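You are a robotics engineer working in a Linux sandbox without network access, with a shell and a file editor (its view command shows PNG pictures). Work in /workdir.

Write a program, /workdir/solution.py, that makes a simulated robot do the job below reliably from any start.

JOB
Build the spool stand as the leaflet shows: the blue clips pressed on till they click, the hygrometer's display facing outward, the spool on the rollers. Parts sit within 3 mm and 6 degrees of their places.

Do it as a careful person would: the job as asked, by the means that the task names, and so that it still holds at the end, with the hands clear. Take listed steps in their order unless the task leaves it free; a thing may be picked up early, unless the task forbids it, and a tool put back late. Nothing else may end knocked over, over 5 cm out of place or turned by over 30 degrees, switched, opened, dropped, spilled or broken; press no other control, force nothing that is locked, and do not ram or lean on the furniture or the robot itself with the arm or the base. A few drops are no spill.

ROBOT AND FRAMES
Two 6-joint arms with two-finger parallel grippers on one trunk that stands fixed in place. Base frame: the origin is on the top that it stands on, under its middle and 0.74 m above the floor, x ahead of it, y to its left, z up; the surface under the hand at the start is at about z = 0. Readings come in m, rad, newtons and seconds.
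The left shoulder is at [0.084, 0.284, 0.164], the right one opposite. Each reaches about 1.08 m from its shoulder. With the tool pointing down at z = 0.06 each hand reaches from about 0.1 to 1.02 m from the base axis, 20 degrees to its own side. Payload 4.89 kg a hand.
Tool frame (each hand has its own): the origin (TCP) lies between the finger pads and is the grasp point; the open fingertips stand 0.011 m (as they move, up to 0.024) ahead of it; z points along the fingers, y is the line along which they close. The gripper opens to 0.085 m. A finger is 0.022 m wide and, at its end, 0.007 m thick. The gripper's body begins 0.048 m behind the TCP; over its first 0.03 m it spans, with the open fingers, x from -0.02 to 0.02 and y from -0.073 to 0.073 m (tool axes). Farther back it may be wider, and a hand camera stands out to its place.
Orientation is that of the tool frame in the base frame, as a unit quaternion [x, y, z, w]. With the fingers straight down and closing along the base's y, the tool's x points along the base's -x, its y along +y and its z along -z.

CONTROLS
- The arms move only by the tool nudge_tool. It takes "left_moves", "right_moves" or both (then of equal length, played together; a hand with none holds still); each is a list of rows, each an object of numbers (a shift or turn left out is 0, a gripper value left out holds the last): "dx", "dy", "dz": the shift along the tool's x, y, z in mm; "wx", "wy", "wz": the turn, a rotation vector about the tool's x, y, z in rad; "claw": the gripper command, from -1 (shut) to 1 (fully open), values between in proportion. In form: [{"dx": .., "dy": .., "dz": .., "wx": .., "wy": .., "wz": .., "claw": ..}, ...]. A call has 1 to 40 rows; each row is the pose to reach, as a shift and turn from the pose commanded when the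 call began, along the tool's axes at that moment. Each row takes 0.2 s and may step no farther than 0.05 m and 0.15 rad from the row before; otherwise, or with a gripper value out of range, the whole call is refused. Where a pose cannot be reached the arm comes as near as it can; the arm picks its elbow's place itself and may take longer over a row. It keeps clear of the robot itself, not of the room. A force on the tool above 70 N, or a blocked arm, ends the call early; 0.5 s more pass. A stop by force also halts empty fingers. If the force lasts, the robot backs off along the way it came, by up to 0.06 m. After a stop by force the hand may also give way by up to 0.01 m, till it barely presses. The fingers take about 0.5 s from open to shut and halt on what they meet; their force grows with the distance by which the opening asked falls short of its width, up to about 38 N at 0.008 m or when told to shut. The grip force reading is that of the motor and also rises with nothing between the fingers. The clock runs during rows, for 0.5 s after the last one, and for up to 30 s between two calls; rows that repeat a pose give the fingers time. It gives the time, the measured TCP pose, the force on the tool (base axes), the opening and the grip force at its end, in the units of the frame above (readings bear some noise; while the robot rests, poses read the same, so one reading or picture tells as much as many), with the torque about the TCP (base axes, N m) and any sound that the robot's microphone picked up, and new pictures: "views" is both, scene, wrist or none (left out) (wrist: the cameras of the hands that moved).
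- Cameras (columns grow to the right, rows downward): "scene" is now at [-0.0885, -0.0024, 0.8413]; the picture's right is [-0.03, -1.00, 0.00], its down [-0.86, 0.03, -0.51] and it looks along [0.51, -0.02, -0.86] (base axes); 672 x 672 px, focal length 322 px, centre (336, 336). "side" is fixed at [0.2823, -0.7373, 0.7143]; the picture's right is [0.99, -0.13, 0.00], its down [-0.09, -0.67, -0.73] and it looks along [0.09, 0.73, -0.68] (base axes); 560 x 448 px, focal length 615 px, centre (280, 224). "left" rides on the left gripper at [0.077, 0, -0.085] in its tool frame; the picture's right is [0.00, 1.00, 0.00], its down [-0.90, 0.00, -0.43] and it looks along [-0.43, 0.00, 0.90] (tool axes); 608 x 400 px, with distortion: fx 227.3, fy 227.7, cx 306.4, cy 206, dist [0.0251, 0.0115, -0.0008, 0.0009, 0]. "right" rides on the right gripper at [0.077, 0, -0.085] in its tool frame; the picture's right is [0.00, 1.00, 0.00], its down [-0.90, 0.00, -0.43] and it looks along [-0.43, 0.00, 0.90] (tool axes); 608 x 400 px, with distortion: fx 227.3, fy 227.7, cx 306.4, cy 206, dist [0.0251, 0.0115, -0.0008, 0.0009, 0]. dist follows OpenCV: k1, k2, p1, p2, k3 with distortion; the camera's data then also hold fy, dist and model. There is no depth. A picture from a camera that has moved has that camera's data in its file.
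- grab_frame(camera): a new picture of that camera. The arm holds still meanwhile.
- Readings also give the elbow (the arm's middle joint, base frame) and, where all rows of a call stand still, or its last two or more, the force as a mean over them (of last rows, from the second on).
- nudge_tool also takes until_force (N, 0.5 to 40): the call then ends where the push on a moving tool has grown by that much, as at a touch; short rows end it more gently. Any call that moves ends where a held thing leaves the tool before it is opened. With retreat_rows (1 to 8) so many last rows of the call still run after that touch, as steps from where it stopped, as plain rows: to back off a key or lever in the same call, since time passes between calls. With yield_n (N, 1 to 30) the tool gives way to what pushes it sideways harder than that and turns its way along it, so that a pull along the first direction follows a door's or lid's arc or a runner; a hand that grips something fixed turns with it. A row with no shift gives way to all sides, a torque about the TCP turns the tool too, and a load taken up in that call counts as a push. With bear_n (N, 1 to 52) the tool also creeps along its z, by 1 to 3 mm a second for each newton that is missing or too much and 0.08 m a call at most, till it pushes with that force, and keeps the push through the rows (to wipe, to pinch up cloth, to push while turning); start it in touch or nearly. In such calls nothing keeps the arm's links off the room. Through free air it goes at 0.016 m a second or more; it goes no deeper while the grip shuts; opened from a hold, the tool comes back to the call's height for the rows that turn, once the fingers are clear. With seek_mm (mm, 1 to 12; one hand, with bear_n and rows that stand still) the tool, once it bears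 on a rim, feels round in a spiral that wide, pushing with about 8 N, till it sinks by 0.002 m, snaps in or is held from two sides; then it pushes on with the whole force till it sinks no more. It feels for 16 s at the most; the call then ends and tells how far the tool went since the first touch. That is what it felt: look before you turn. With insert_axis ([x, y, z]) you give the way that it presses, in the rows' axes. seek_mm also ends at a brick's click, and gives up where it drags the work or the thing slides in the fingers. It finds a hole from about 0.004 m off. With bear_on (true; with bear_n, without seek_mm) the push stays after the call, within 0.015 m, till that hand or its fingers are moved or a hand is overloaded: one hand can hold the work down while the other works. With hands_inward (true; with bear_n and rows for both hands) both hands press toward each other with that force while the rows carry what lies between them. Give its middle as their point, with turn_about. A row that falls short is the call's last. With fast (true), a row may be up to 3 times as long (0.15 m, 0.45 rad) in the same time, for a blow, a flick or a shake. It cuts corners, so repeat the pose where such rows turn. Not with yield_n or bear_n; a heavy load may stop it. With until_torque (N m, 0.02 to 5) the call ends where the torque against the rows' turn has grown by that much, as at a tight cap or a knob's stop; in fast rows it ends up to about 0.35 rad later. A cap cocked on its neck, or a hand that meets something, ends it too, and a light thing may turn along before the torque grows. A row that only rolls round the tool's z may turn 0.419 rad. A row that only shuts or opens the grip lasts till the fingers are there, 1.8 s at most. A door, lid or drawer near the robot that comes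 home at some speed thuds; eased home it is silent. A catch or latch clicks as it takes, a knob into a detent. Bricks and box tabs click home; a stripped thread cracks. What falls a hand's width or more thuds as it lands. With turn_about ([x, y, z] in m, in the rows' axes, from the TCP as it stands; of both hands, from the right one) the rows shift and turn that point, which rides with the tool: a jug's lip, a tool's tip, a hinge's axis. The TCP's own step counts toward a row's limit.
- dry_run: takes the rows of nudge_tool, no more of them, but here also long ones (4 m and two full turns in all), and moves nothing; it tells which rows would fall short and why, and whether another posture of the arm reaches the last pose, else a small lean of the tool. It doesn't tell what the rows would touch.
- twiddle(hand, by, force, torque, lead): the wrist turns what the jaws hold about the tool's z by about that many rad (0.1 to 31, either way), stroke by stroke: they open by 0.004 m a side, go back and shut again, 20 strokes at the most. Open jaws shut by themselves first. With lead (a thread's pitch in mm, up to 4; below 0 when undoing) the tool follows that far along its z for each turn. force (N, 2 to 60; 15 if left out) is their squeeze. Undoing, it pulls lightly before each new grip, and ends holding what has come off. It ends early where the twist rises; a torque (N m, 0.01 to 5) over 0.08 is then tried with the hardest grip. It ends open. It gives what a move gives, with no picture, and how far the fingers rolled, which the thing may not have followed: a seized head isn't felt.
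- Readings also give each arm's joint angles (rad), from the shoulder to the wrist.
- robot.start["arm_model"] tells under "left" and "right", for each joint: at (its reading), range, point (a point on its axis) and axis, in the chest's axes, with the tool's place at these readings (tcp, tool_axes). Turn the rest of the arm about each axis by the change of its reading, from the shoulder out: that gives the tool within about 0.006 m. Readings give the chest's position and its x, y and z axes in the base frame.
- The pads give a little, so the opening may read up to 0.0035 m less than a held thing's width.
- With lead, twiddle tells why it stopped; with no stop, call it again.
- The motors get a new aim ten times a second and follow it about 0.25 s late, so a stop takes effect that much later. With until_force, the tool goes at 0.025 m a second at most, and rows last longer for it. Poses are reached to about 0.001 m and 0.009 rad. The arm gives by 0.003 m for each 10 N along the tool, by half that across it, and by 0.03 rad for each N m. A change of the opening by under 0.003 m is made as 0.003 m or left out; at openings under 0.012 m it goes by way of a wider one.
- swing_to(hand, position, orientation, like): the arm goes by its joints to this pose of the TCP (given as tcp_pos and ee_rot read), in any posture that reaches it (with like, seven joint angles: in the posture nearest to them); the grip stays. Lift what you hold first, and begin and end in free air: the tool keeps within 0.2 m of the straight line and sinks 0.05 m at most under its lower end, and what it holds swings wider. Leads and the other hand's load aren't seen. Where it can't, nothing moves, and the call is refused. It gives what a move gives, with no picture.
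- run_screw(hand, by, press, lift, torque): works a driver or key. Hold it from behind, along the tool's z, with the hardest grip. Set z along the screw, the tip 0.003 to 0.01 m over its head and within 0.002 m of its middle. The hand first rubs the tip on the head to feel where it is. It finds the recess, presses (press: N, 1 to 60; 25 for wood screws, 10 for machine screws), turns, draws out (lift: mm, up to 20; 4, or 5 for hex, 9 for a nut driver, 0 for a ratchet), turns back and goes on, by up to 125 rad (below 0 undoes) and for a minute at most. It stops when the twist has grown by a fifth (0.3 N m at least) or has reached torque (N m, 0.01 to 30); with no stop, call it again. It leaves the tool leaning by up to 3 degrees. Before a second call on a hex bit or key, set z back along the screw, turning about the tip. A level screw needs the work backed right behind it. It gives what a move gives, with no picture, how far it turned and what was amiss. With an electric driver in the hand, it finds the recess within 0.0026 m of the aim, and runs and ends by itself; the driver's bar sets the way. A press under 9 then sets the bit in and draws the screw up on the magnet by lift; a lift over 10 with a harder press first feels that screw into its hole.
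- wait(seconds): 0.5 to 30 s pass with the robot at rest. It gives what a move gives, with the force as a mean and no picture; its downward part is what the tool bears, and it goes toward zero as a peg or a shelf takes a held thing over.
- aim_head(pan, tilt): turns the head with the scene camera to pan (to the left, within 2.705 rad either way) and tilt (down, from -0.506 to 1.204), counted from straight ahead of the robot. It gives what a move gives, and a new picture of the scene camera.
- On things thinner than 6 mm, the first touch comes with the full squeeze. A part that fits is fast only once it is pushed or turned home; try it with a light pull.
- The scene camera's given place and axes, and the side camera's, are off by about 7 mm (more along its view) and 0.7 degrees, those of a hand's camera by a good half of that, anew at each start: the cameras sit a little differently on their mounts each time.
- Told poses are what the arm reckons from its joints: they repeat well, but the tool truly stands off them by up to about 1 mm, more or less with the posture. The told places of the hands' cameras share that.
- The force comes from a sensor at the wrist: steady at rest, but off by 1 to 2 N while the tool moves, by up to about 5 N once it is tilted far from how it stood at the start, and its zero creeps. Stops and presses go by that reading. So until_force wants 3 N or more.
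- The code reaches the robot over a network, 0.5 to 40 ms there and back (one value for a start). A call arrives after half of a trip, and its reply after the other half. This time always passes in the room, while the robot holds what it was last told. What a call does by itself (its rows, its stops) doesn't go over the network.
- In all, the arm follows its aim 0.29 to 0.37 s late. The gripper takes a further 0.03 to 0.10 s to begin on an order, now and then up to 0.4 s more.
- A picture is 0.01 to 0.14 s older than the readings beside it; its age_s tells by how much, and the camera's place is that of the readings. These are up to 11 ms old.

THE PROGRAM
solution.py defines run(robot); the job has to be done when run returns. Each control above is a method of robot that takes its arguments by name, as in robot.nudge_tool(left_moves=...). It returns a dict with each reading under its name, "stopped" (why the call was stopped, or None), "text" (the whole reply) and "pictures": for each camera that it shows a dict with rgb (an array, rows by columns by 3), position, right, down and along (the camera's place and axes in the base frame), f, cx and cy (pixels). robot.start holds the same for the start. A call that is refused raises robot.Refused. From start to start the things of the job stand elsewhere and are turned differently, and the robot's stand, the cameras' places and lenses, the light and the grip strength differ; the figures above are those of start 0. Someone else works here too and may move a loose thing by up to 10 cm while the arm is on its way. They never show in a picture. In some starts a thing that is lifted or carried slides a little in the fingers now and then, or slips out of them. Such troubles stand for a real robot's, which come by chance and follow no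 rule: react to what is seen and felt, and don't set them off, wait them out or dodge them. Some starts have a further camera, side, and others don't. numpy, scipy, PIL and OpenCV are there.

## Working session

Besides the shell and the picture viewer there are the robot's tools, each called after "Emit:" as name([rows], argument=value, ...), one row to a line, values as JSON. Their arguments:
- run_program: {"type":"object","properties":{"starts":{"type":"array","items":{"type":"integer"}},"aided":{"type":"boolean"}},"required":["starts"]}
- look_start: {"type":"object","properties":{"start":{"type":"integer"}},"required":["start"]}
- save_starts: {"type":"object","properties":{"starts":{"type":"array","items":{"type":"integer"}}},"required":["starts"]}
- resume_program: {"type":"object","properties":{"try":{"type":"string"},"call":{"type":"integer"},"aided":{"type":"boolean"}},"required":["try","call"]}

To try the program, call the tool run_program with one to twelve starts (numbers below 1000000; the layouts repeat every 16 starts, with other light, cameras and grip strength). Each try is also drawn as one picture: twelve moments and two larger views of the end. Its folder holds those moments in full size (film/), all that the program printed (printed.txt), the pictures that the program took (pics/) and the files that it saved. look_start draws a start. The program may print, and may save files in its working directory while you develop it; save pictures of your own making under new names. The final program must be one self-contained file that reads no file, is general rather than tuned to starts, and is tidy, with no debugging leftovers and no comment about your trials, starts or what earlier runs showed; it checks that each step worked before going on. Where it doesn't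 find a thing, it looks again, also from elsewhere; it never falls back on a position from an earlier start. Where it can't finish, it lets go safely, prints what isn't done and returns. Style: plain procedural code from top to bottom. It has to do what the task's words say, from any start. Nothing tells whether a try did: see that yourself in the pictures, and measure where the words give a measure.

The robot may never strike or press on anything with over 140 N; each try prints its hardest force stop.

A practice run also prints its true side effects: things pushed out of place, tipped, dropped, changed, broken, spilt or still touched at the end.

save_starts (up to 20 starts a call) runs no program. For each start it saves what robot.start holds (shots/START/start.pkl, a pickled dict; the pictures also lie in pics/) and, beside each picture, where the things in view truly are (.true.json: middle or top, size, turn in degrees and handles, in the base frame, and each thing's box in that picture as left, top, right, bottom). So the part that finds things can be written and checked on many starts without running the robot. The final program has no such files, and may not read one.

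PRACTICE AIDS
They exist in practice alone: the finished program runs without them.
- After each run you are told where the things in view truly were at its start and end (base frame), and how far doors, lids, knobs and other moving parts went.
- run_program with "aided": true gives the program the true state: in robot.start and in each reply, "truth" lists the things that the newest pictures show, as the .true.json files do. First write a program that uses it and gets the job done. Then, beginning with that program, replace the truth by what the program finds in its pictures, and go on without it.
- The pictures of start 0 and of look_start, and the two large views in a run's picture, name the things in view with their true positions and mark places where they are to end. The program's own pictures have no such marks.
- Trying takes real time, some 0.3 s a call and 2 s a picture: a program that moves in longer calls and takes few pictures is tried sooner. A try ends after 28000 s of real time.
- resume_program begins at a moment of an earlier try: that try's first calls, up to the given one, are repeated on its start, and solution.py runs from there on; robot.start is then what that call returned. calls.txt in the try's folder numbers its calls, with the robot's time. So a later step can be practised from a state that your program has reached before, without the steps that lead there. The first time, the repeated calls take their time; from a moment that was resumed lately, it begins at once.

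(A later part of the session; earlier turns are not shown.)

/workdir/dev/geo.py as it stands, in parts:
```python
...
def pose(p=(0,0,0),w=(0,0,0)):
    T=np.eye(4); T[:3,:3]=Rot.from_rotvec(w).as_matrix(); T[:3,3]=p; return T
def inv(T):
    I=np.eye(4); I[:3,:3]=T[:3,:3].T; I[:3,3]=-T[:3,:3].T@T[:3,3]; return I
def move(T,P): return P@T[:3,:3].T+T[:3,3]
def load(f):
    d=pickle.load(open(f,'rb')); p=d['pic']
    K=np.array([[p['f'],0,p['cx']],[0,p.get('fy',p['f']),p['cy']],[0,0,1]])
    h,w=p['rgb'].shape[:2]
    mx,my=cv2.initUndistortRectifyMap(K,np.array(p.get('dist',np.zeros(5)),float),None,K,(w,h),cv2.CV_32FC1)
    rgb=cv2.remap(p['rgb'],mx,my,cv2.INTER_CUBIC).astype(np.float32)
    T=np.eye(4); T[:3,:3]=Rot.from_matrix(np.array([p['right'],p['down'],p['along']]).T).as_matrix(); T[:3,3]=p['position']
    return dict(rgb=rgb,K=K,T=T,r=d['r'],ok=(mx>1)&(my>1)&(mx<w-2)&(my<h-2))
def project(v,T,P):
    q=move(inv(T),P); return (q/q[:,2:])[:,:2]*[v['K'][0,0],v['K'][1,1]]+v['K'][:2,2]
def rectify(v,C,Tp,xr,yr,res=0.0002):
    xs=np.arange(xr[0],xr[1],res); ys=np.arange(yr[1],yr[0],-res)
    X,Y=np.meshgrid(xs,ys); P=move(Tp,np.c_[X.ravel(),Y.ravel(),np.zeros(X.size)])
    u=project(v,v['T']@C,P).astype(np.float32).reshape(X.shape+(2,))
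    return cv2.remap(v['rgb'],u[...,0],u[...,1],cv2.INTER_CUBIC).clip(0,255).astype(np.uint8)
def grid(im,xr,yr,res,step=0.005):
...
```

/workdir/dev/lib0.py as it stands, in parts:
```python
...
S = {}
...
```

View /workdir/pics/a.png

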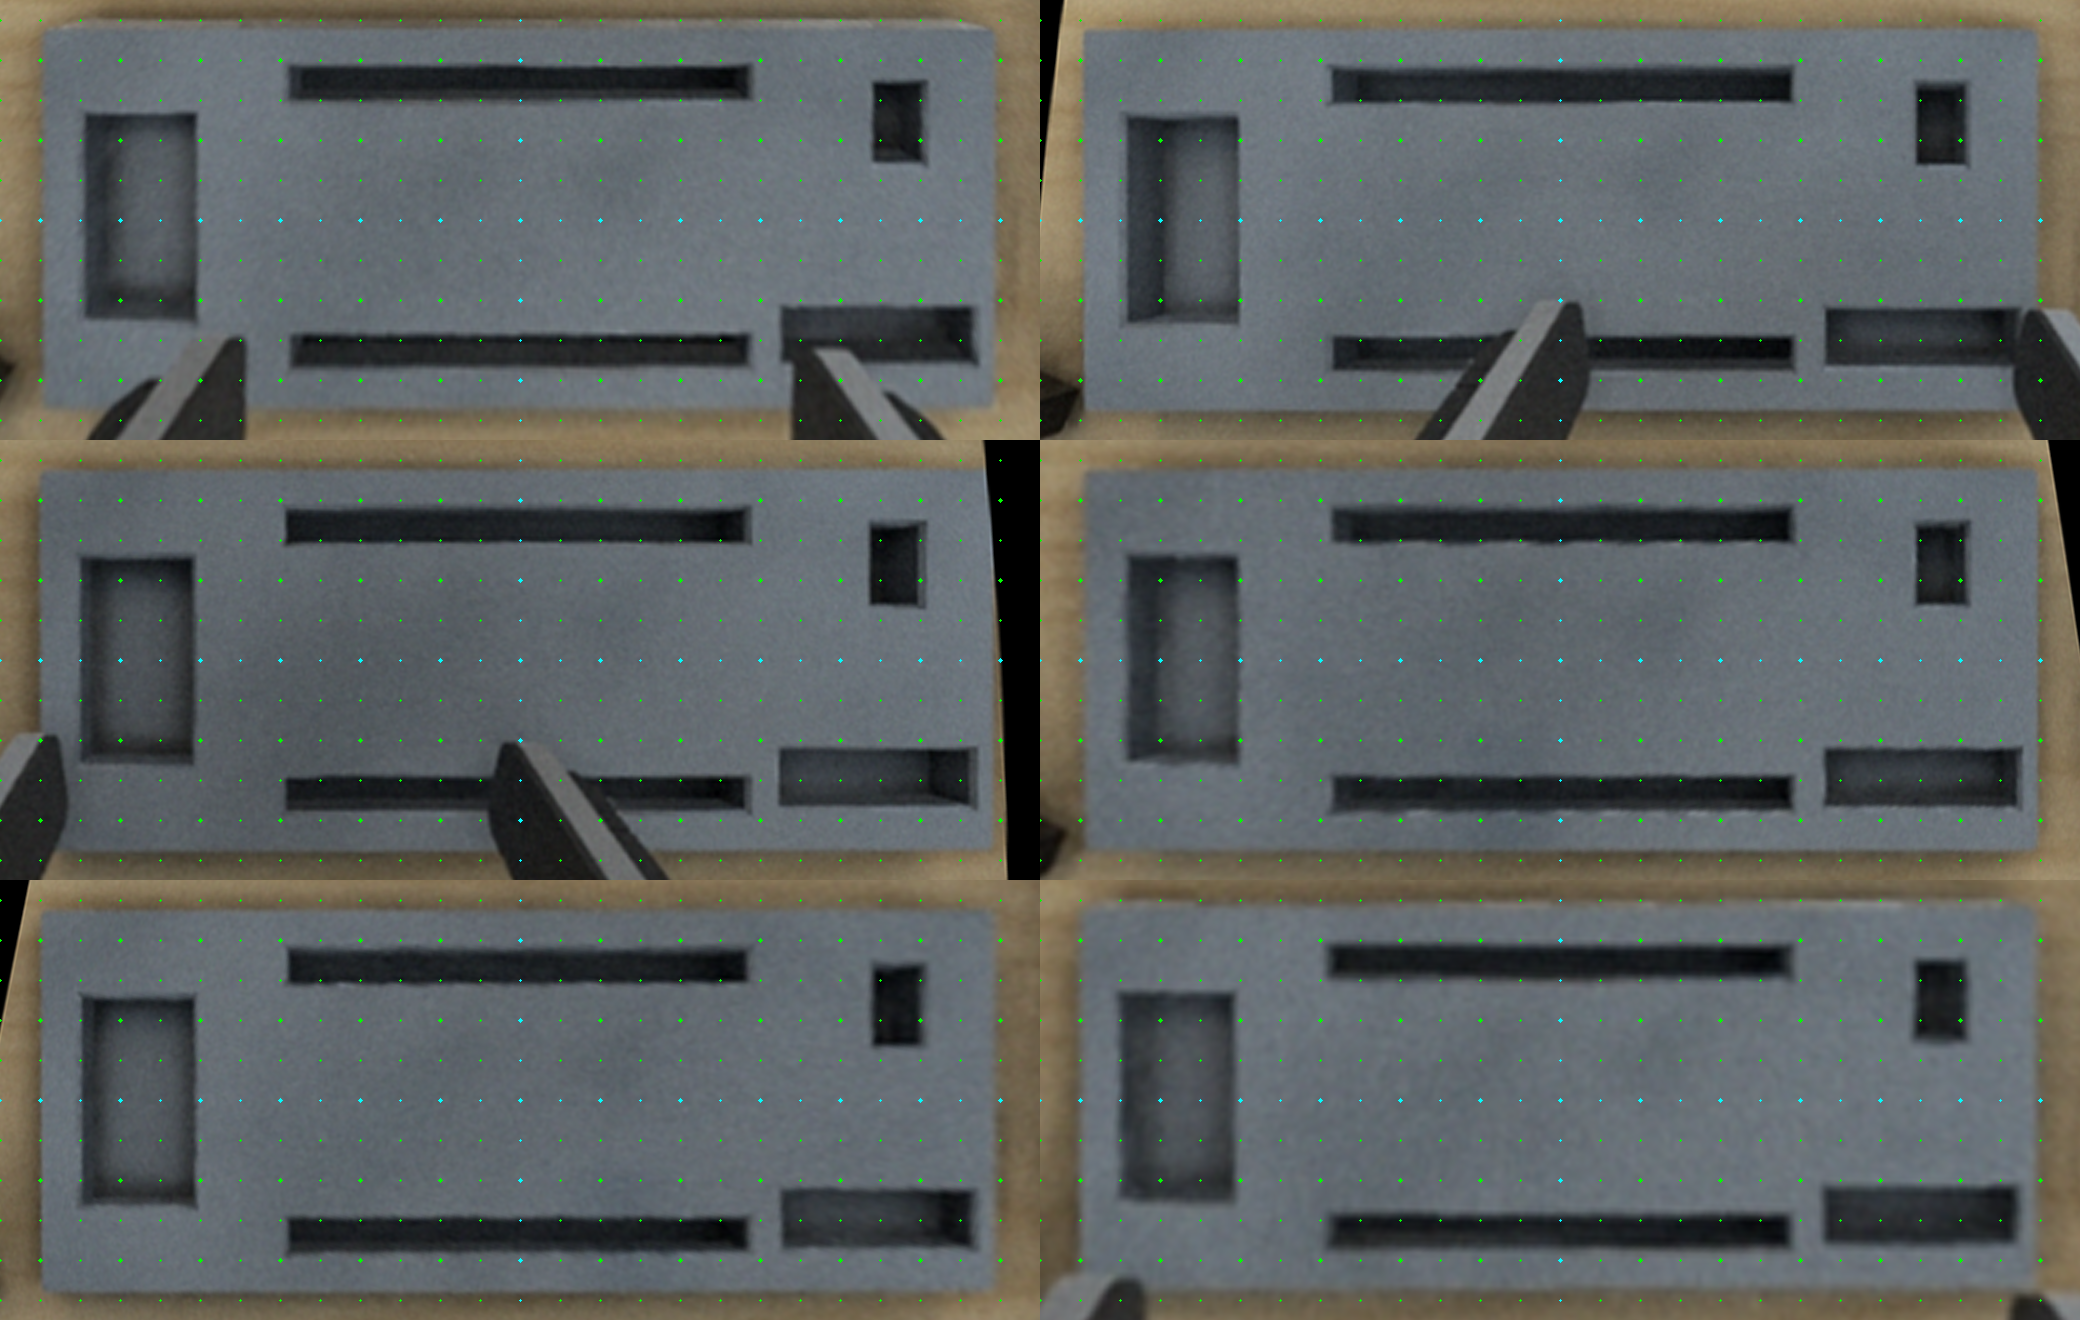

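```bash
cd /workdir/dev; cat > shp.py <<'E'
from geo import *
def box(x0,x1,y0,y1,z0,z1): return np.array([[x,y,z] for x in(x0,x1) for y in(y0,y1) for z in(z0,z1)],float)
def prism(prof,y0,y1): return np.array([[x,y,z] for x,z in prof for y in(y0,y1)],float)
def disc(r,y0,y1,n=32,z=0): return prism([(r*np.cos(a),z+r*np.sin(a)) for a in np.arange(n)*2*np.pi/n],y0,y1)
def planes(V):
    E=ConvexHull(V).equations; return E[np.unique(E.round(6)+0.0,axis=0,return_index=True)[1]]
def inside(P,hulls):
    return np.any([(P@E[:,:3].T+E[:,3]).max(1)<0 for E in hulls],0) if hulls else np.zeros(len(P),bool)
def build(pieces,marks=(),step=2.0):
    """returns samples as (i,j,frac) into the stacked vertex list"""
    H=[planes(V) for V in pieces]; out=[]; off=0
    for k,(V,E) in enumerate(zip(pieces,H)):
        on=abs(V@E[:,:3].T+E[:,3])<1e-4
        for i in range(len(V)):
            for j in range(i):
                f=np.flatnonzero(on[i]&on[j])
                if len(f)<2: continue
                a,b=E[f[0],:3],E[f[1],:3]; n=max(1,int(np.linalg.norm(V[i]-V[j])/step)); t=(np.arange(n)+0.5)/n
                P=V[i]+t[:,None]*(V[j]-V[i]); keep=np.ones(n,bool)
                for m,o in((a,b),(b,a)):
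                    w=o-(o@m)*m; keep&=~inside(P+0.1*w/np.linalg.norm(w)-0.01*m,H[:k]+H[k+1:])
                out+=[(off+i,off+j,s,*a,*b,0) for s in t[keep]]
        off+=len(V)
    for loop,nrm in marks:
        for i in range(len(loop)):
            j=(i+1)%len(loop); n=max(1,int(np.linalg.norm(loop[i]-loop[j])/step))
            out+=[(off+i,off+j,s,*nrm,*nrm,1) for s in (np.arange(n)+0.5)/n]
        off+=len(loop)
    return np.array(out),H
def points(pieces,marks,S):
    V=np.vstack(list(pieces)+[m[0] for m in marks]); a,b=V[S[:,0].astype(int)],V[S[:,1].astype(int)]
    return a+S[:,2:3]*(b-a),(b-a)/np.linalg.norm(b-a,axis=1)[:,None]
def blocked(eye,P,H,margin=0.4):
    D=P-eye; L=np.linalg.norm(D,axis=1); hit=np.zeros(len(P),bool)
    for E in H:
        num=-(E[:,:3]@eye+E[:,3]+0.05); den=D@E[:,:3].T; den[abs(den)<1e-9]=1e-9; t=num/den
        lo=np.where(den<0,t,0).max(1); hi=np.where(den>0,t,9).min(1)
        hit|=(lo<hi)&(lo<1-margin/L)&(hi>0)
    return hit
def tip(gap): return 11+np.sqrt(57**2-(gap/2-5.3)**2)-43.2
def fingers(gap):
    t=tip(gap); g=gap/2; out=[]
    for s in(1,-1):
        out+=[box(-11,11,s*g,s*(g+7),t-38,t),
              np.vstack([box(-8,8,s*g,s*(g+11),t-8,t-7),box(-14,14,s*(g+2),s*(g+33),t-50,t-44)]),
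              np.vstack([box(-20,20,s*(g+1),s*(g+32),t-56,t-46),box(-20,20,s*6,s*72,-90,-70)])]
    return out+[box(-38,38,-45,45,-100,-70),box(-20,20,-20,20,-100,-50)]
E
cat > fit0.py <<'E'
from shp import *
import sys
def rect(x,y,a,b,z): return np.array([[x-a/2,y-b/2,z],[x+a/2,y-b/2,z],[x+a/2,y+b/2,z],[x-a/2,y+b/2,z]],float)
UP=(0,0,1)
def base(p): return [box(-120,120,-48,48,0,16)],[(rect(p['sx'],p['sy1'],p['sl'],p['sw'],16),UP),(rect(p['sx'],p['sy2'],p['sl'],p['sw'],16),UP),(rect(p['px'],p['py'],p['pa'],p['pb'],16),UP),(rect(p['ex'],p['ey'],p['ea'],p['eb'],16),UP),(rect(p['hx'],p['hy'],p['ha'],p['hb'],16),UP)]
def mm(v):
    v=dict(v); v['T']=v['T'].copy(); v['T'][:3,3]*=1000
    r=v['r']; v['tool']=pose(np.array(r['left_tcp_pos'])*1000,Rot.from_quat(r['left_ee_rot']).as_rotvec()); v['gap']=r['left_finger_gap']*1000
    v['g']=cv2.GaussianBlur(v['rgb'],(0,0),0.5); return v
def fmask(v,C,d=7):
    m=np.zeros(v['ok'].shape,np.uint8)
    for V in fingers(v['gap']):
        q=move(inv(v['T']@C)@v['tool'],V); q[:,2]=np.maximum(q[:,2],5)
        u=(q/q[:,2:])[:,:2]*[v['K'][0,0],v['K'][1,1]]+v['K'][:2,2]
        cv2.fillConvexPoly(m,cv2.convexHull(u.round().astype(np.int32)),1)
    return cv2.dilate(m|~v['ok'],np.ones((d,d)))>0
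def hits(v,C,T,P,D,S,H,reach,others=()):
    Tc=v['T']@C; eye=move(inv(T),Tc[:3,3]); fa=((eye-P)*S[:,3:6]).sum(1)>0; fb=((eye-P)*S[:,6:9]).sum(1)>0
    sharp=((S[:,3:6]*S[:,6:9]).sum(1)<0.9)|(S[:,9]>0)
    ok=((fa!=fb)|(fa&fb&sharp))&~blocked(eye,P,H)
    for To,Ho in others: ok&=~blocked(move(inv(To),Tc[:3,3]),move(inv(To)@T,P),Ho)
    ok&=move(inv(Tc)@T,P)[:,2]>20
    i=np.flatnonzero(ok); u=project(v,Tc,move(T,P[i])); t=project(v,Tc,move(T,P[i]+D[i]*0.1))-u; t/=np.linalg.norm(t,axis=1)[:,None]+1e-12; n=t[:,::-1]*[1,-1]
    h,w=v['ok'].shape; k=(u[:,0]>4)&(u[:,0]<w-5)&(u[:,1]>4)&(u[:,1]<h-5); k[k]=~v['fm'][u[k,1].round().astype(int),u[k,0].round().astype(int)]
    i,u,n,t=i[k],u[k],n[k],t[k]
    if not len(i): return i,u,n,np.zeros(0),u
    s=np.arange(-reach-1,reach+1.01,0.25); prof=0
    for o in(-1,0,1):
        q=(u[:,None]+s[None,:,None]*n[:,None]+o*t[:,None]).astype(np.float32); prof=prof+cv2.remap(v['g'],q[...,0],q[...,1],cv2.INTER_CUBIC)/3
    g=np.linalg.norm(prof[:,4:]-prof[:,:-4],axis=2); s=s[2:-2]
    pk=np.zeros_like(g); pk[:,1:-1]=(g[:,1:-1]>=g[:,:-2])&(g[:,1:-1]>=g[:,2:])
    j=(g*pk*np.exp(-0.5*(s/reach)**2)).argmax(1).clip(1,len(s)-2); r=np.arange(len(i))
    d=s[j]+0.25*0.5*(g[r,j-1]-g[r,j+1])/np.minimum(g[r,j-1]-2*g[r,j]+g[r,j+1],-1e-6)
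    wgt=np.clip((g[r,j]-5)/15,0,1)*pk[r,j]; d=np.clip(d,-reach-1,reach+1)
    return i,u+d[:,None]*n,n,wgt,u
def fit(V,C,T,fn,par,free,sig,calib=False,reaches=(4,3,2,1.5,1.5),step=2.0,others=(),sc=0.4):
    par=dict(par); sig=np.array(sig,float)
    for reach in reaches:
        pc,mk=fn(par); S,H=build(pc,mk,step); P,D=points(pc,mk,S); O=[]
        for v in V: v['fm']=fmask(v,C); O.append(hits(v,C,T,P,D,S,H,reach,others))
        def un(x):
            p=dict(par); p.update({k:par[k]+a for k,a in zip(free,x[12:])})
            T2=T.copy(); T2[:3,:3]=Rot.from_rotvec(x[3:6]*0.01).as_matrix()@T[:3,:3]; T2[:3,3]+=x[:3]
            return T2,C@pose(x[6:9],x[9:12]*0.01),p
        def f(x):
            T2,C2,p=un(x); W=move(T2,points(*fn(p),S)[0])
            return np.concatenate([((project(v,v['T']@C2,W[o[0]])-o[1])*o[2]).sum(1)*o[3] for v,o in zip(V,O)])
        pr=np.r_[sig,[5 if calib else 1e-4]*6,[2]*len(free)]; x=np.zeros(len(pr))
        for it in range(5):
            r=f(x); J=np.array([(f(x+1e-3*e)-r)/1e-3 for e in np.eye(len(x))]).T; w=1/(1+(r/max(sc,reach/5))**2)
            x-=np.linalg.solve(J.T@(J*w[:,None])+np.diag(0.3/pr**2),J.T@(w*r)+0.3*x/pr**2)
        T,C,par=un(x)
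    print('med',np.median(abs(r[r!=0])).round(3),'n',(r!=0).sum(),'T',T[:3,3].round(2),np.degrees(Rot.from_matrix(T[:3,:3]).as_euler('xyz')).round(2),{k:round(float(par[k]),2) for k in free})
    return T,C,par,O
def show(V,O,out='../pics/a.png',size=600,cols=3):
    ims=[]
    for v,o in zip(V,O):
        if len(o[0])<5: continue
        lo=o[4].min(0)-6; hi=o[4].max(0)+6; s=size/max(hi[0]-lo[0],(hi[1]-lo[1])*1.5)
        im=cv2.warpAffine(v['rgb'],np.array([[s,0,-s*lo[0]],[0,s,-s*lo[1]]]),(size,size*2//3),flags=cv2.INTER_CUBIC).clip(0,255).astype(np.uint8)
        for u in o[4]: cv2.circle(im,tuple(((u-lo)*s).round().astype(int)),1,(0,255,0),-1)
        ims.append(im[::-1,::-1])
    while len(ims)%cols: ims.append(ims[0]*0)
    Image.fromarray(np.vstack([np.hstack(ims[j:j+cols]) for j in range(0,len(ims),cols)])).save(out)
L=lambda *n:[mm(load(f'../runs/005_start0/{k}.pkl')) for k in n]
if __name__=='__main__':
    C=np.load('C0left.npy'); C[:3,3]*=1000
    V=L(*[f'base{k}' for k in range(8)],'spool0')
    par=dict(sx=0,sy1=33.7,sy2=-33.7,sl=117,sw=8.6,px=-95,py=0,pa=28.6,pb=52.6,ex=96,ey=24,ea=14.6,eb=20.6,hx=90.5,hy=-29,ha=48.6,hb=14.6)
    T,C,par,O=fit(V,C,pose([436,-57,0],[0,0,np.radians(91)]),base,par,list(par),[5]*6,True)
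    print(C[:3,3],np.degrees(Rot.from_matrix(C[:3,:3]).as_rotvec())); np.save('C0.npy',C)
    for v in V: fit([v],C,T,base,par,[],[5,5,1e-3,1e-3,1e-3,5],reaches=(2,1.5))
    for v in V[:8]: fit([v],C,T,base,par,[],[5,5,5,5,5,5],reaches=(2,1.5))
    V=L('fing1','fing0','fing-1'); ims=[]
    for v in V:
        im=cv2.resize(v['rgb'],None,fx=3,fy=3,interpolation=cv2.INTER_CUBIC).clip(0,255).astype(np.uint8)
        for F in fingers(v['gap']):
            q=move(inv(v['T']@C)@v['tool'],F); q[:,2]=np.maximum(q[:,2],5)
            u=((q/q[:,2:])[:,:2]*[v['K'][0,0],v['K'][1,1]]+v['K'][:2,2])*3+1
            cv2.polylines(im,[cv2.convexHull(u.round().astype(np.int32))],True,(0,255,0))
        ims.append(im[::-1,::-1][:560,300:1500])
    Image.fromarray(np.vstack(ims)).save('../pics/a.png')
E
time python3 fit0.py
```

```text
med 0.174 n 6974 T [436.18 -57.2   -1.22] [ 0.05 -0.05 91.1 ] {'sx': 0.02, 'sy1': 34.13, 'sy2': -33.57, 'sl': 115.88, 'sw': 8.42, 'px': -95.5, 'py': 0.3, 'pa': 28.5, 'pb': 52.24, 'ex': 95.65, 'ey': 24.27, 'ea': 12.36, 'eb': 20.44, 'hx': 90.51, 'hy': -29.56, 'ha': 48.11, 'hb': 14.45}
[-3.3064  0.8704  1.228 ] [-0.2402  0.2714  0.353 ]
med 0.173 n 826 T [436.25 -57.19  -1.22] [ 0.05 -0.05 91.07] {}
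med 0.133 n 647 T [436.13 -57.09  -1.22] [ 0.05 -0.05 91.09] {}
med 0.163 n 623 T [436.21 -57.52  -1.22] [ 0.05 -0.05 91.12] {}
med 0.153 n 754 T [436.2  -57.28  -1.22] [ 0.05 -0.05 91.1 ] {}
med 0.159 n 754 T [436.21 -57.17  -1.22] [ 0.05 -0.05 91.08] {}
med 0.175 n 873 T [436.11 -57.01  -1.22] [ 0.05 -0.05 91.03] {}
med 0.151 n 854 T [436.19 -57.11  -1.22] [ 0.05 -0.05 91.14] {}
med 0.175 n 863 T [436.1  -57.23  -1.22] [ 0.05 -0.05 91.08] {}
med 0.163 n 781 T [436.12 -57.47  -1.22] [ 0.05 -0.05 91.15] {}
med 0.178 n 826 T [436.39 -57.26  -1.47] [-0.15 -0.1  91.08] {}
med 0.131 n 647 T [436.1  -57.07  -1.11] [ 0.26 -0.05 91.09] {}
med 0.15 n 622 T [436.22 -57.54  -1.13] [-0.12 -0.07 91.12] {}
med 0.146 n 754 T [436.19 -57.22  -1.16] [ 0.1   0.05 91.09] {}
med 0.139 n 754 T [436.16 -57.18  -1.06] [ 0.31 -0.14 91.1 ] {}
med 0.17 n 873 T [436.62 -57.01  -1.85] [-0.09 -0.38 91.24] {}
med 0.161 n 858 T [436.74 -57.1   -1.82] [-0.21  0.3  90.87] {}
med 0.17 n 861 T [436.06 -57.11  -0.85] [-0.44  0.15 91.04] {}
real	0m3.137s
user	0m3.842s
sys	0m0.209s
```

View /workdir/pics/a.png

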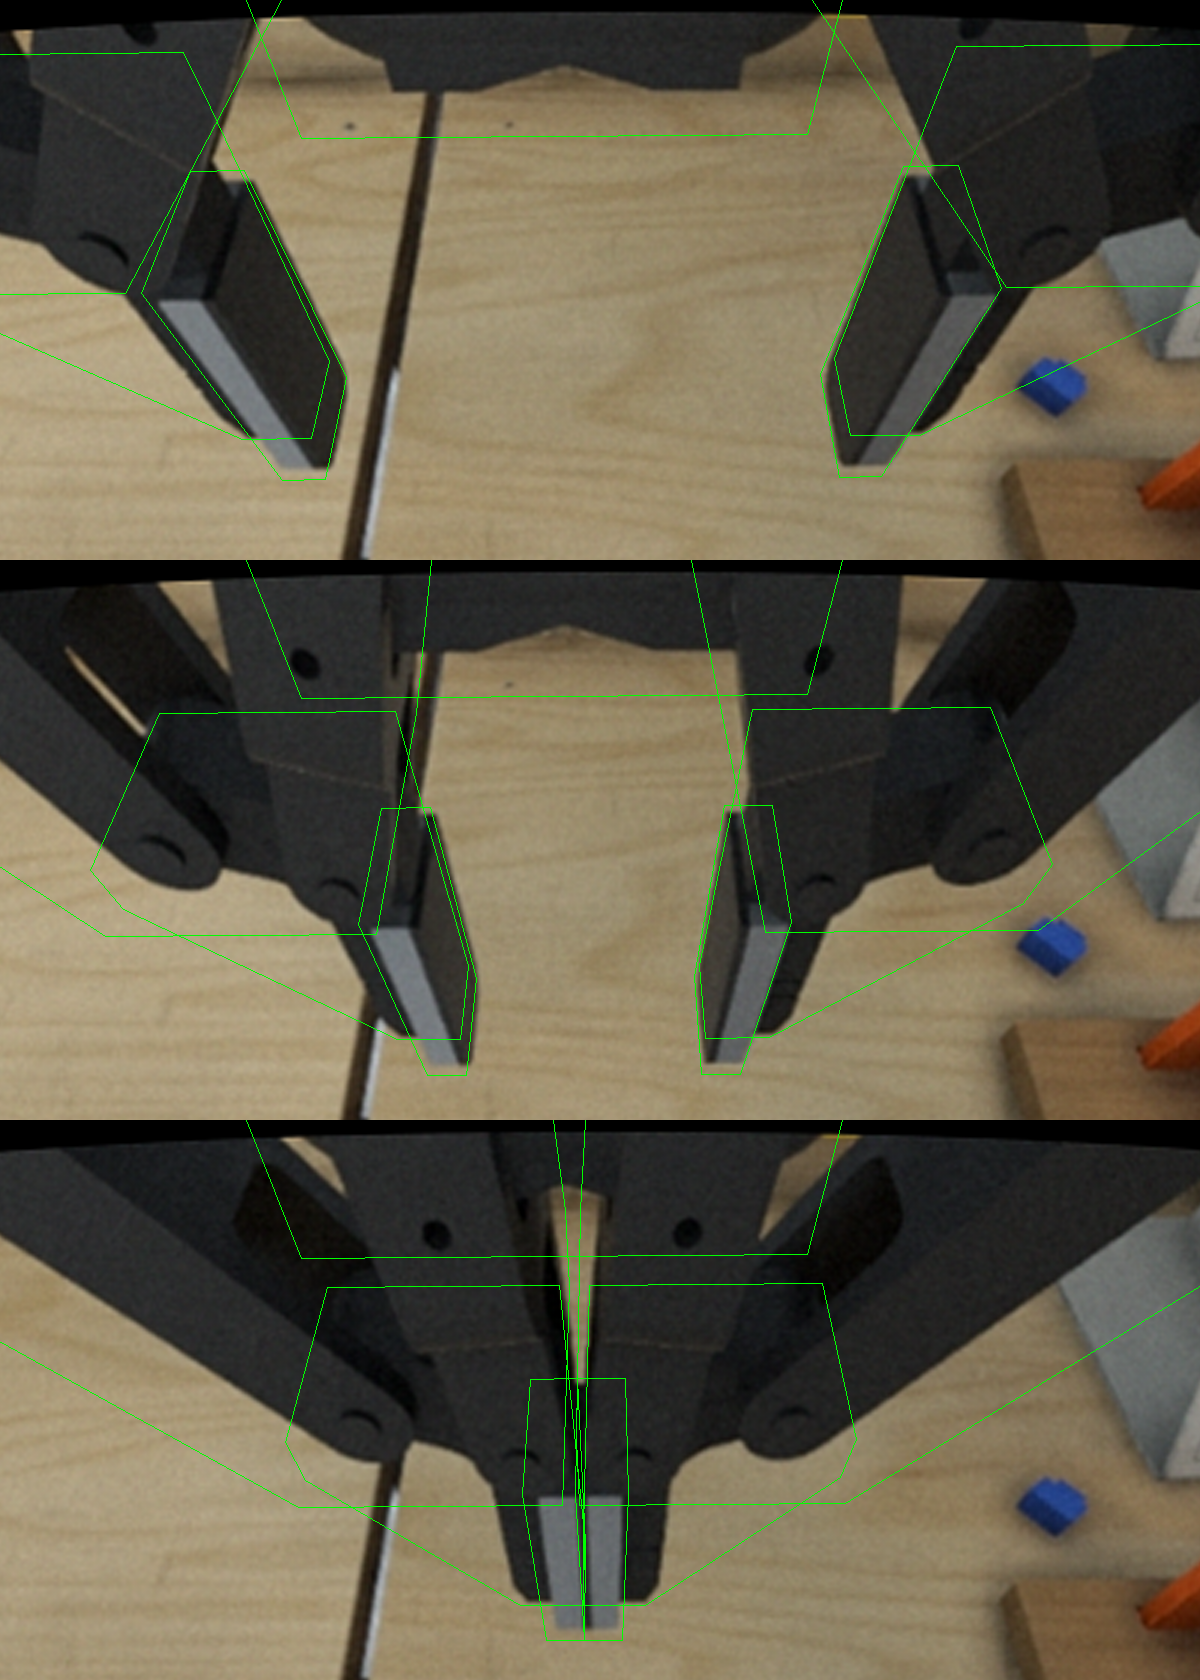

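```bash
cd /workdir/dev; cat > fit1.py <<'E'
from fit0 import *
C=np.load('C0left.npy'); C[:3,3]*=1000
V=L(*[f'base{k}' for k in range(8)],'spool0')
def base2(p): return [box(-120-p['ox'],120+p['ox'],-48-p['oy']+p['dy'],48+p['oy']+p['dy'],0,16)],[(rect(x,y,a+p['c'],b+p['c'],16),UP) for x,y,a,b in[(0,34,116,8),(0,-34,116,8),(-96,0,28,52),(96,24,12,20),(91,-30,48,14)]]
par=dict(ox=0,oy=0,dy=0,c=0.5)
T,C,par,O=fit(V,C,pose([436,-57,0],[0,0,np.radians(91)]),base2,par,list(par),[5]*6,True)
print(C[:3,3],np.degrees(Rot.from_matrix(C[:3,:3]).as_rotvec())); np.save('C0.npy',C)
def pl(p,x,y):
    T=np.eye(4); T[:3,0]=x; T[:3,1]=y; T[:3,2]=np.cross(x,y); T[:3,3]=p; return T
def R(n,T,xr,yr,res=0.125):
    return grid(rectify(L(n)[0],C,T,xr,yr,res),xr,yr,res,5)
F=pl([413,205,6],[0,-1,0],[0,0,1]); F2=pl([459,205,6],[0,-1,0],[0,0,1])
a=np.hstack([R('frame0',F,(-62,62),(0,60)),R('frame1',F2,(-62,62),(0,60))])
b=np.hstack([R('roller3',pl([347,244,25.5],[1,0,0],[0,-0.6,0.8]),(-62,62),(-20,20)),R('roller0',pl([347,244,25.5],[1,0,0],[0,1,0]),(-62,62),(-20,20))])
y=np.radians(-22); ex=np.array([np.cos(y),np.sin(y),0]); ey=np.array([-np.sin(y),np.cos(y),0])
c=np.hstack([R('clip1',pl([398,372,12],ex,ey),(-20,20),(-20,20)),R('clip2',pl([398,372,12],ex,ey),(-22,22),(-20,20)),R('clip0',pl([398,372,12],ex,ey),(-20,20),(-20,20)),R('holes',pl([269,205,14],[0,-1,0],[1,0,0]),(-124,124),(-40,40),0.25)])
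Image.fromarray(np.vstack([a,b,c])).save('../pics/a.png')
E
python3 fit1.py
```

```text
med 0.172 n 6998 T [435.9  -57.16  -1.18] [ 0.08  0.02 91.08] {'ox': 0.44, 'oy': 0.21, 'dy': -0.3, 'c': 0.47}
[-3.1456  0.7989  0.4976] [-0.2629  0.2224  0.3553]
```

View /workdir/pics/a.png

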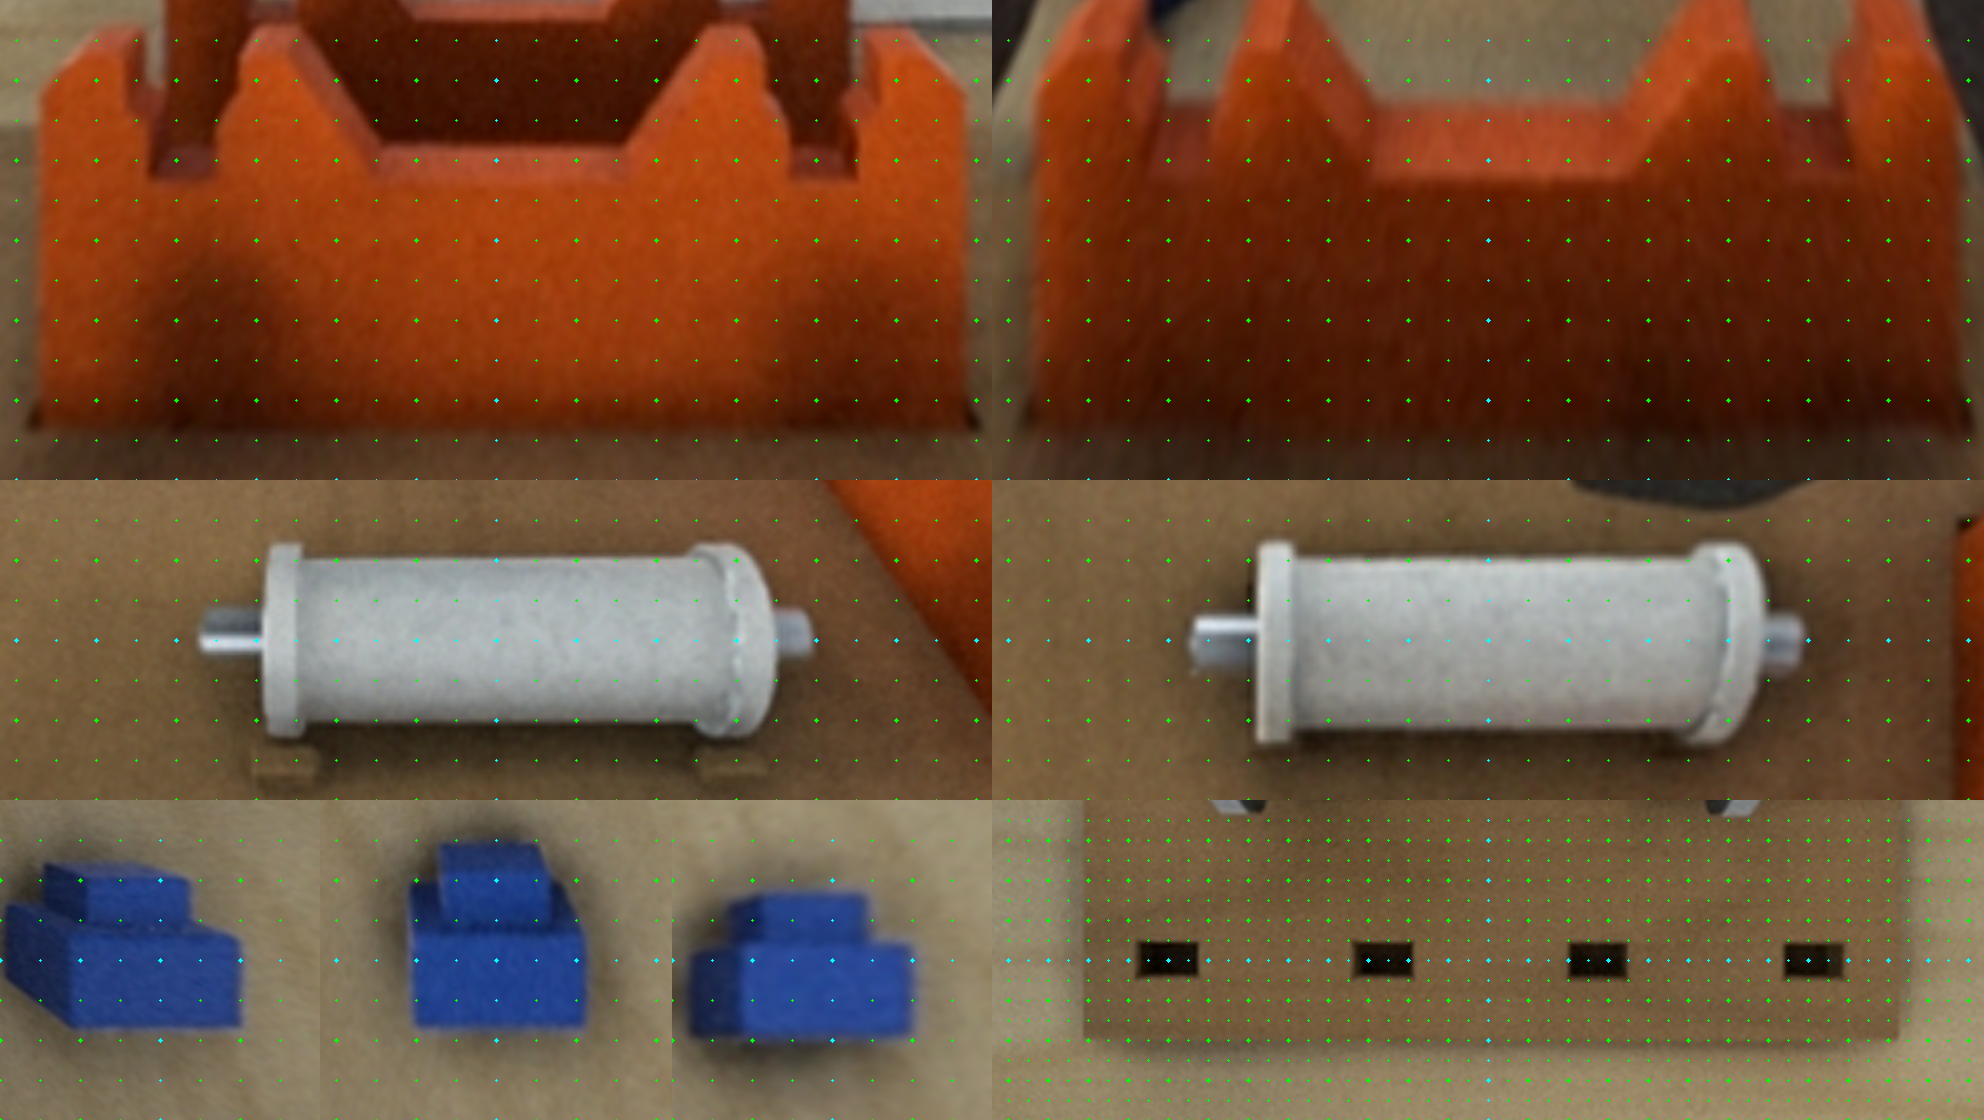

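```bash
cd /workdir/dev; cat > fit2.py <<'E'
from fit0 import *
C=np.load('C0.npy'); Z=-1.0
rad=np.radians
def frame(p):
    P=[prism([(-58,p['z0']),(58,p['z0']),(58,p['zb']),(-58,p['zb'])],-4,4)]
    for s in(1,-1):
        c=p['c']
        for prof in ([(58,p['zb']),(58,p['ze']),(p['xe'],54),(c+p['w1'],54),(c+p['w2'],p['z2']),(c+p['w2'],p['zb'])],
                     [(c+p['w2']+2,p['zb']),(c+p['w2']+2,p['z2']),(c+p['w2'],p['z2']),(c+p['w3'],p['z3']),(c+p['w4'],p['zb'])],
                     [(p['xd'],p['zb']),(p['xi'],54),(c-p['w1'],54),(c-p['w2'],p['z2']),(c-p['w2'],p['zb'])],
                     [(c-p['w2']-2,p['zb']),(c-p['w2']-2,p['z2']),(c-p['w2'],p['z2']),(c-p['w3'],p['z3']),(c-p['w4'],p['zb'])]):
            P.append(prism([(s*x,z) for x,z in prof],-4,4))
    return P,[]
par=dict(z0=12,zb=38,ze=48,xe=52,c=38,w1=7.2,w2=7,z2=47,w3=4,z3=44,w4=3.6,xd=16,xi=26)
V=L('frame0','frame1','frame2','frame3','frame4','roller0','roller1','roller2','roller3','clip1')
T,_,par,O=fit(V,C,pose([417,205,6+Z],[0,0,rad(-90)]),frame,par,[k for k in par if k not in('z0',)],[3]*6,reaches=(2,2,1.5,1.5),step=1.0)
VV=[V[0],V[2],V[8]]; OO=[O[0],O[2],O[8]]
def roller(p): return [disc(p['r'],-p['a'],p['a']),disc(p['R'],p['a'],p['b']),disc(p['R'],-p['b'],-p['a']),disc(p['q'],p['b'],p['l'],16),disc(p['q'],-p['l'],-p['b'],16)],[]
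par=dict(r=10.3,R=12.2,a=25.5,b=29.5,l=37.5,q=3)
V=L('roller0','roller1','roller2','roller3','frame0','frame2','frame4','holes')
T,_,par,O=fit(V,C,pose([347,244,26+Z],[0,0,rad(-90)]),roller,par,list(par),[3,3,3,1,1e-3,1],reaches=(2,2,1.5,1.5),step=1.0)
T,_,par,O=fit(V,C,pose([347,164,26+Z],[0,0,rad(-90)]),roller,par,list(par),[3,3,3,1,1e-3,1],reaches=(2,2,1.5,1.5),step=1.0)
def clip(p): return [box(-p['a'],p['a'],-p['b'],p['b'],0,p['h']),box(-p['c'],p['c'],-p['d'],p['d'],-p['s'],0)],[]
par=dict(a=11,b=6,h=12,c=6.7,d=3.8,s=7)
V=L('clip0','clip1','clip2','fing1','roller2')
T,_,par,O=fit(V,C,pose([398,372,6+Z],[0,0,rad(-22)])@pose([0,2.5,0],[rad(90),0,0]),clip,par,list(par),[3]*6,reaches=(2,2,1.5,1.5),step=1.0)
VV+=V[1:3]; OO+=O[1:3]
def bx(p): return [box(-p['a'],p['a'],-p['b'],p['b'],0,p['h'])],[]
V=L('pod0','pod1','eye0','eye1','spool1','spool2'); par=dict(a=14,b=26,h=44)
T,_,par,O=fit(V,C,pose([288,-234,Z],[0,0,rad(-89)]),bx,par,list(par),[3]*6,reaches=(2,2,1.5,1.5),step=1.0)
V=L('hyg0','hyg1','base2','base5','pod0'); par=dict(a=24,b=7,h=38)
T,_,par,O=fit(V,C,pose([484,-220,Z],[0,0,rad(-113)]),bx,par,list(par),[3]*6,reaches=(2,2,1.5,1.5),step=1.0)
VV+=V[:1]; OO+=O[:1]
def spool(p): return [disc(70,p['a'],22,48),disc(70,-22,-p['a'],48),disc(p['r'],-p['a'],p['a'],48)],[(disc(p[k],s*22,0,48)[::2],(0,s,0)) for s in(1,-1) for k in('r1','r2','r3')]
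V=L('spool0','spool1','spool2','hyg0','hyg1','eye1'); par=dict(a=19,r=58,r1=58,r2=40,r3=26)
T,_,par,O=fit(V,C,pose([432,-335,84+Z],[0,0,rad(-93)]),spool,par,list(par),[3,3,3,1,1e-3,1],reaches=(4,3,2,1.5,1.5),step=3.0)
VV+=V[:2]; OO+=O[:2]
def eye(p): return [box(-6,6,-10,10,8,p['h']),disc(p['r'],-p['w'],p['w'],24,p['zc'])[:,[1,0,2]]],[]
V=L('pod0','pod1','eye0','spool1','spool2','eye1'); par=dict(h=57,r=10,w=6,zc=58)
T,_,par,O=fit(V,C,pose([194,-305,6+Z],[0,0,rad(-119)]),eye,par,list(par),[3]*6,reaches=(2,2,1.5,1.5),step=1.0)
VV+=V[:1]; OO+=O[:1]
V=L('frame2','frame3','holes','roller0','roller1','roller2','roller3','clip2'); par=dict(a=102,b=116,h=14)
T,_,par,O=fit(V,C,pose([365,205,Z],[0,0,rad(-90)]),bx,par,list(par),[3]*6,reaches=(2,2,1.5,1.5),step=3.0)
show(VV,OO,size=660)
E
python3 fit2.py
```

```text
med 0.25 n 4668 T [416.6  204.31   4.86] [ -1.01   0.18 -90.14] {'zb': 38.86, 'ze': 49.35, 'xe': 53.24, 'c': 40.21, 'w1': 7.17, 'w2': 7.25, 'z2': 48.03, 'w3': 4.19, 'z3': 44.76, 'w4': 4.36, 'xd': 16.21, 'xi': 26.95}
med 0.23 n 2233 T [347.22 243.45  25.19] [  0.    -0.4  -90.09] {'r': 10.2, 'R': 11.9, 'a': 25.12, 'b': 29.02, 'l': 37.3, 'q': 3.57}
med 0.255 n 2177 T [346.97 163.15  25.09] [ -0.     1.75 -90.1 ] {'r': 10.21, 'R': 11.85, 'a': 25.06, 'b': 28.97, 'l': 37.17, 'q': 3.47}
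med 0.239 n 654 T [399.36 373.83   5.2 ] [ 90.25  -0.09 -21.95] {'a': 10.79, 'b': 5.45, 'h': 11.63, 'c': 6.91, 'd': 3.23, 's': 6.81}
med 0.168 n 1718 T [ 288.32 -234.21   -0.26] [ -0.13  -0.13 -89.58] {'a': 13.83, 'b': 25.76, 'h': 43.15}
med 0.182 n 967 T [ 483.9  -220.38   -0.49] [   0.46    0.19 -112.78] {'a': 23.75, 'b': 6.91, 'h': 36.84}
med 0.173 n 2308 T [ 432.22 -335.44   83.03] [ -0.22   3.71 -93.43] {'a': 18.74, 'r': 57.72, 'r1': 55.63, 'r2': 38.23, 'r3': 26.24}
med 0.215 n 1260 T [ 193.52 -305.12    4.22] [  -0.2     0.58 -118.74] {'h': 57.06, 'r': 9.59, 'w': 5.83, 'zc': 58.51}
med 0.153 n 1384 T [365.07 204.14  -2.44] [ -0.02  -0.03 -90.1 ] {'a': 102.2, 'b': 116.03, 'h': 16.12}
```

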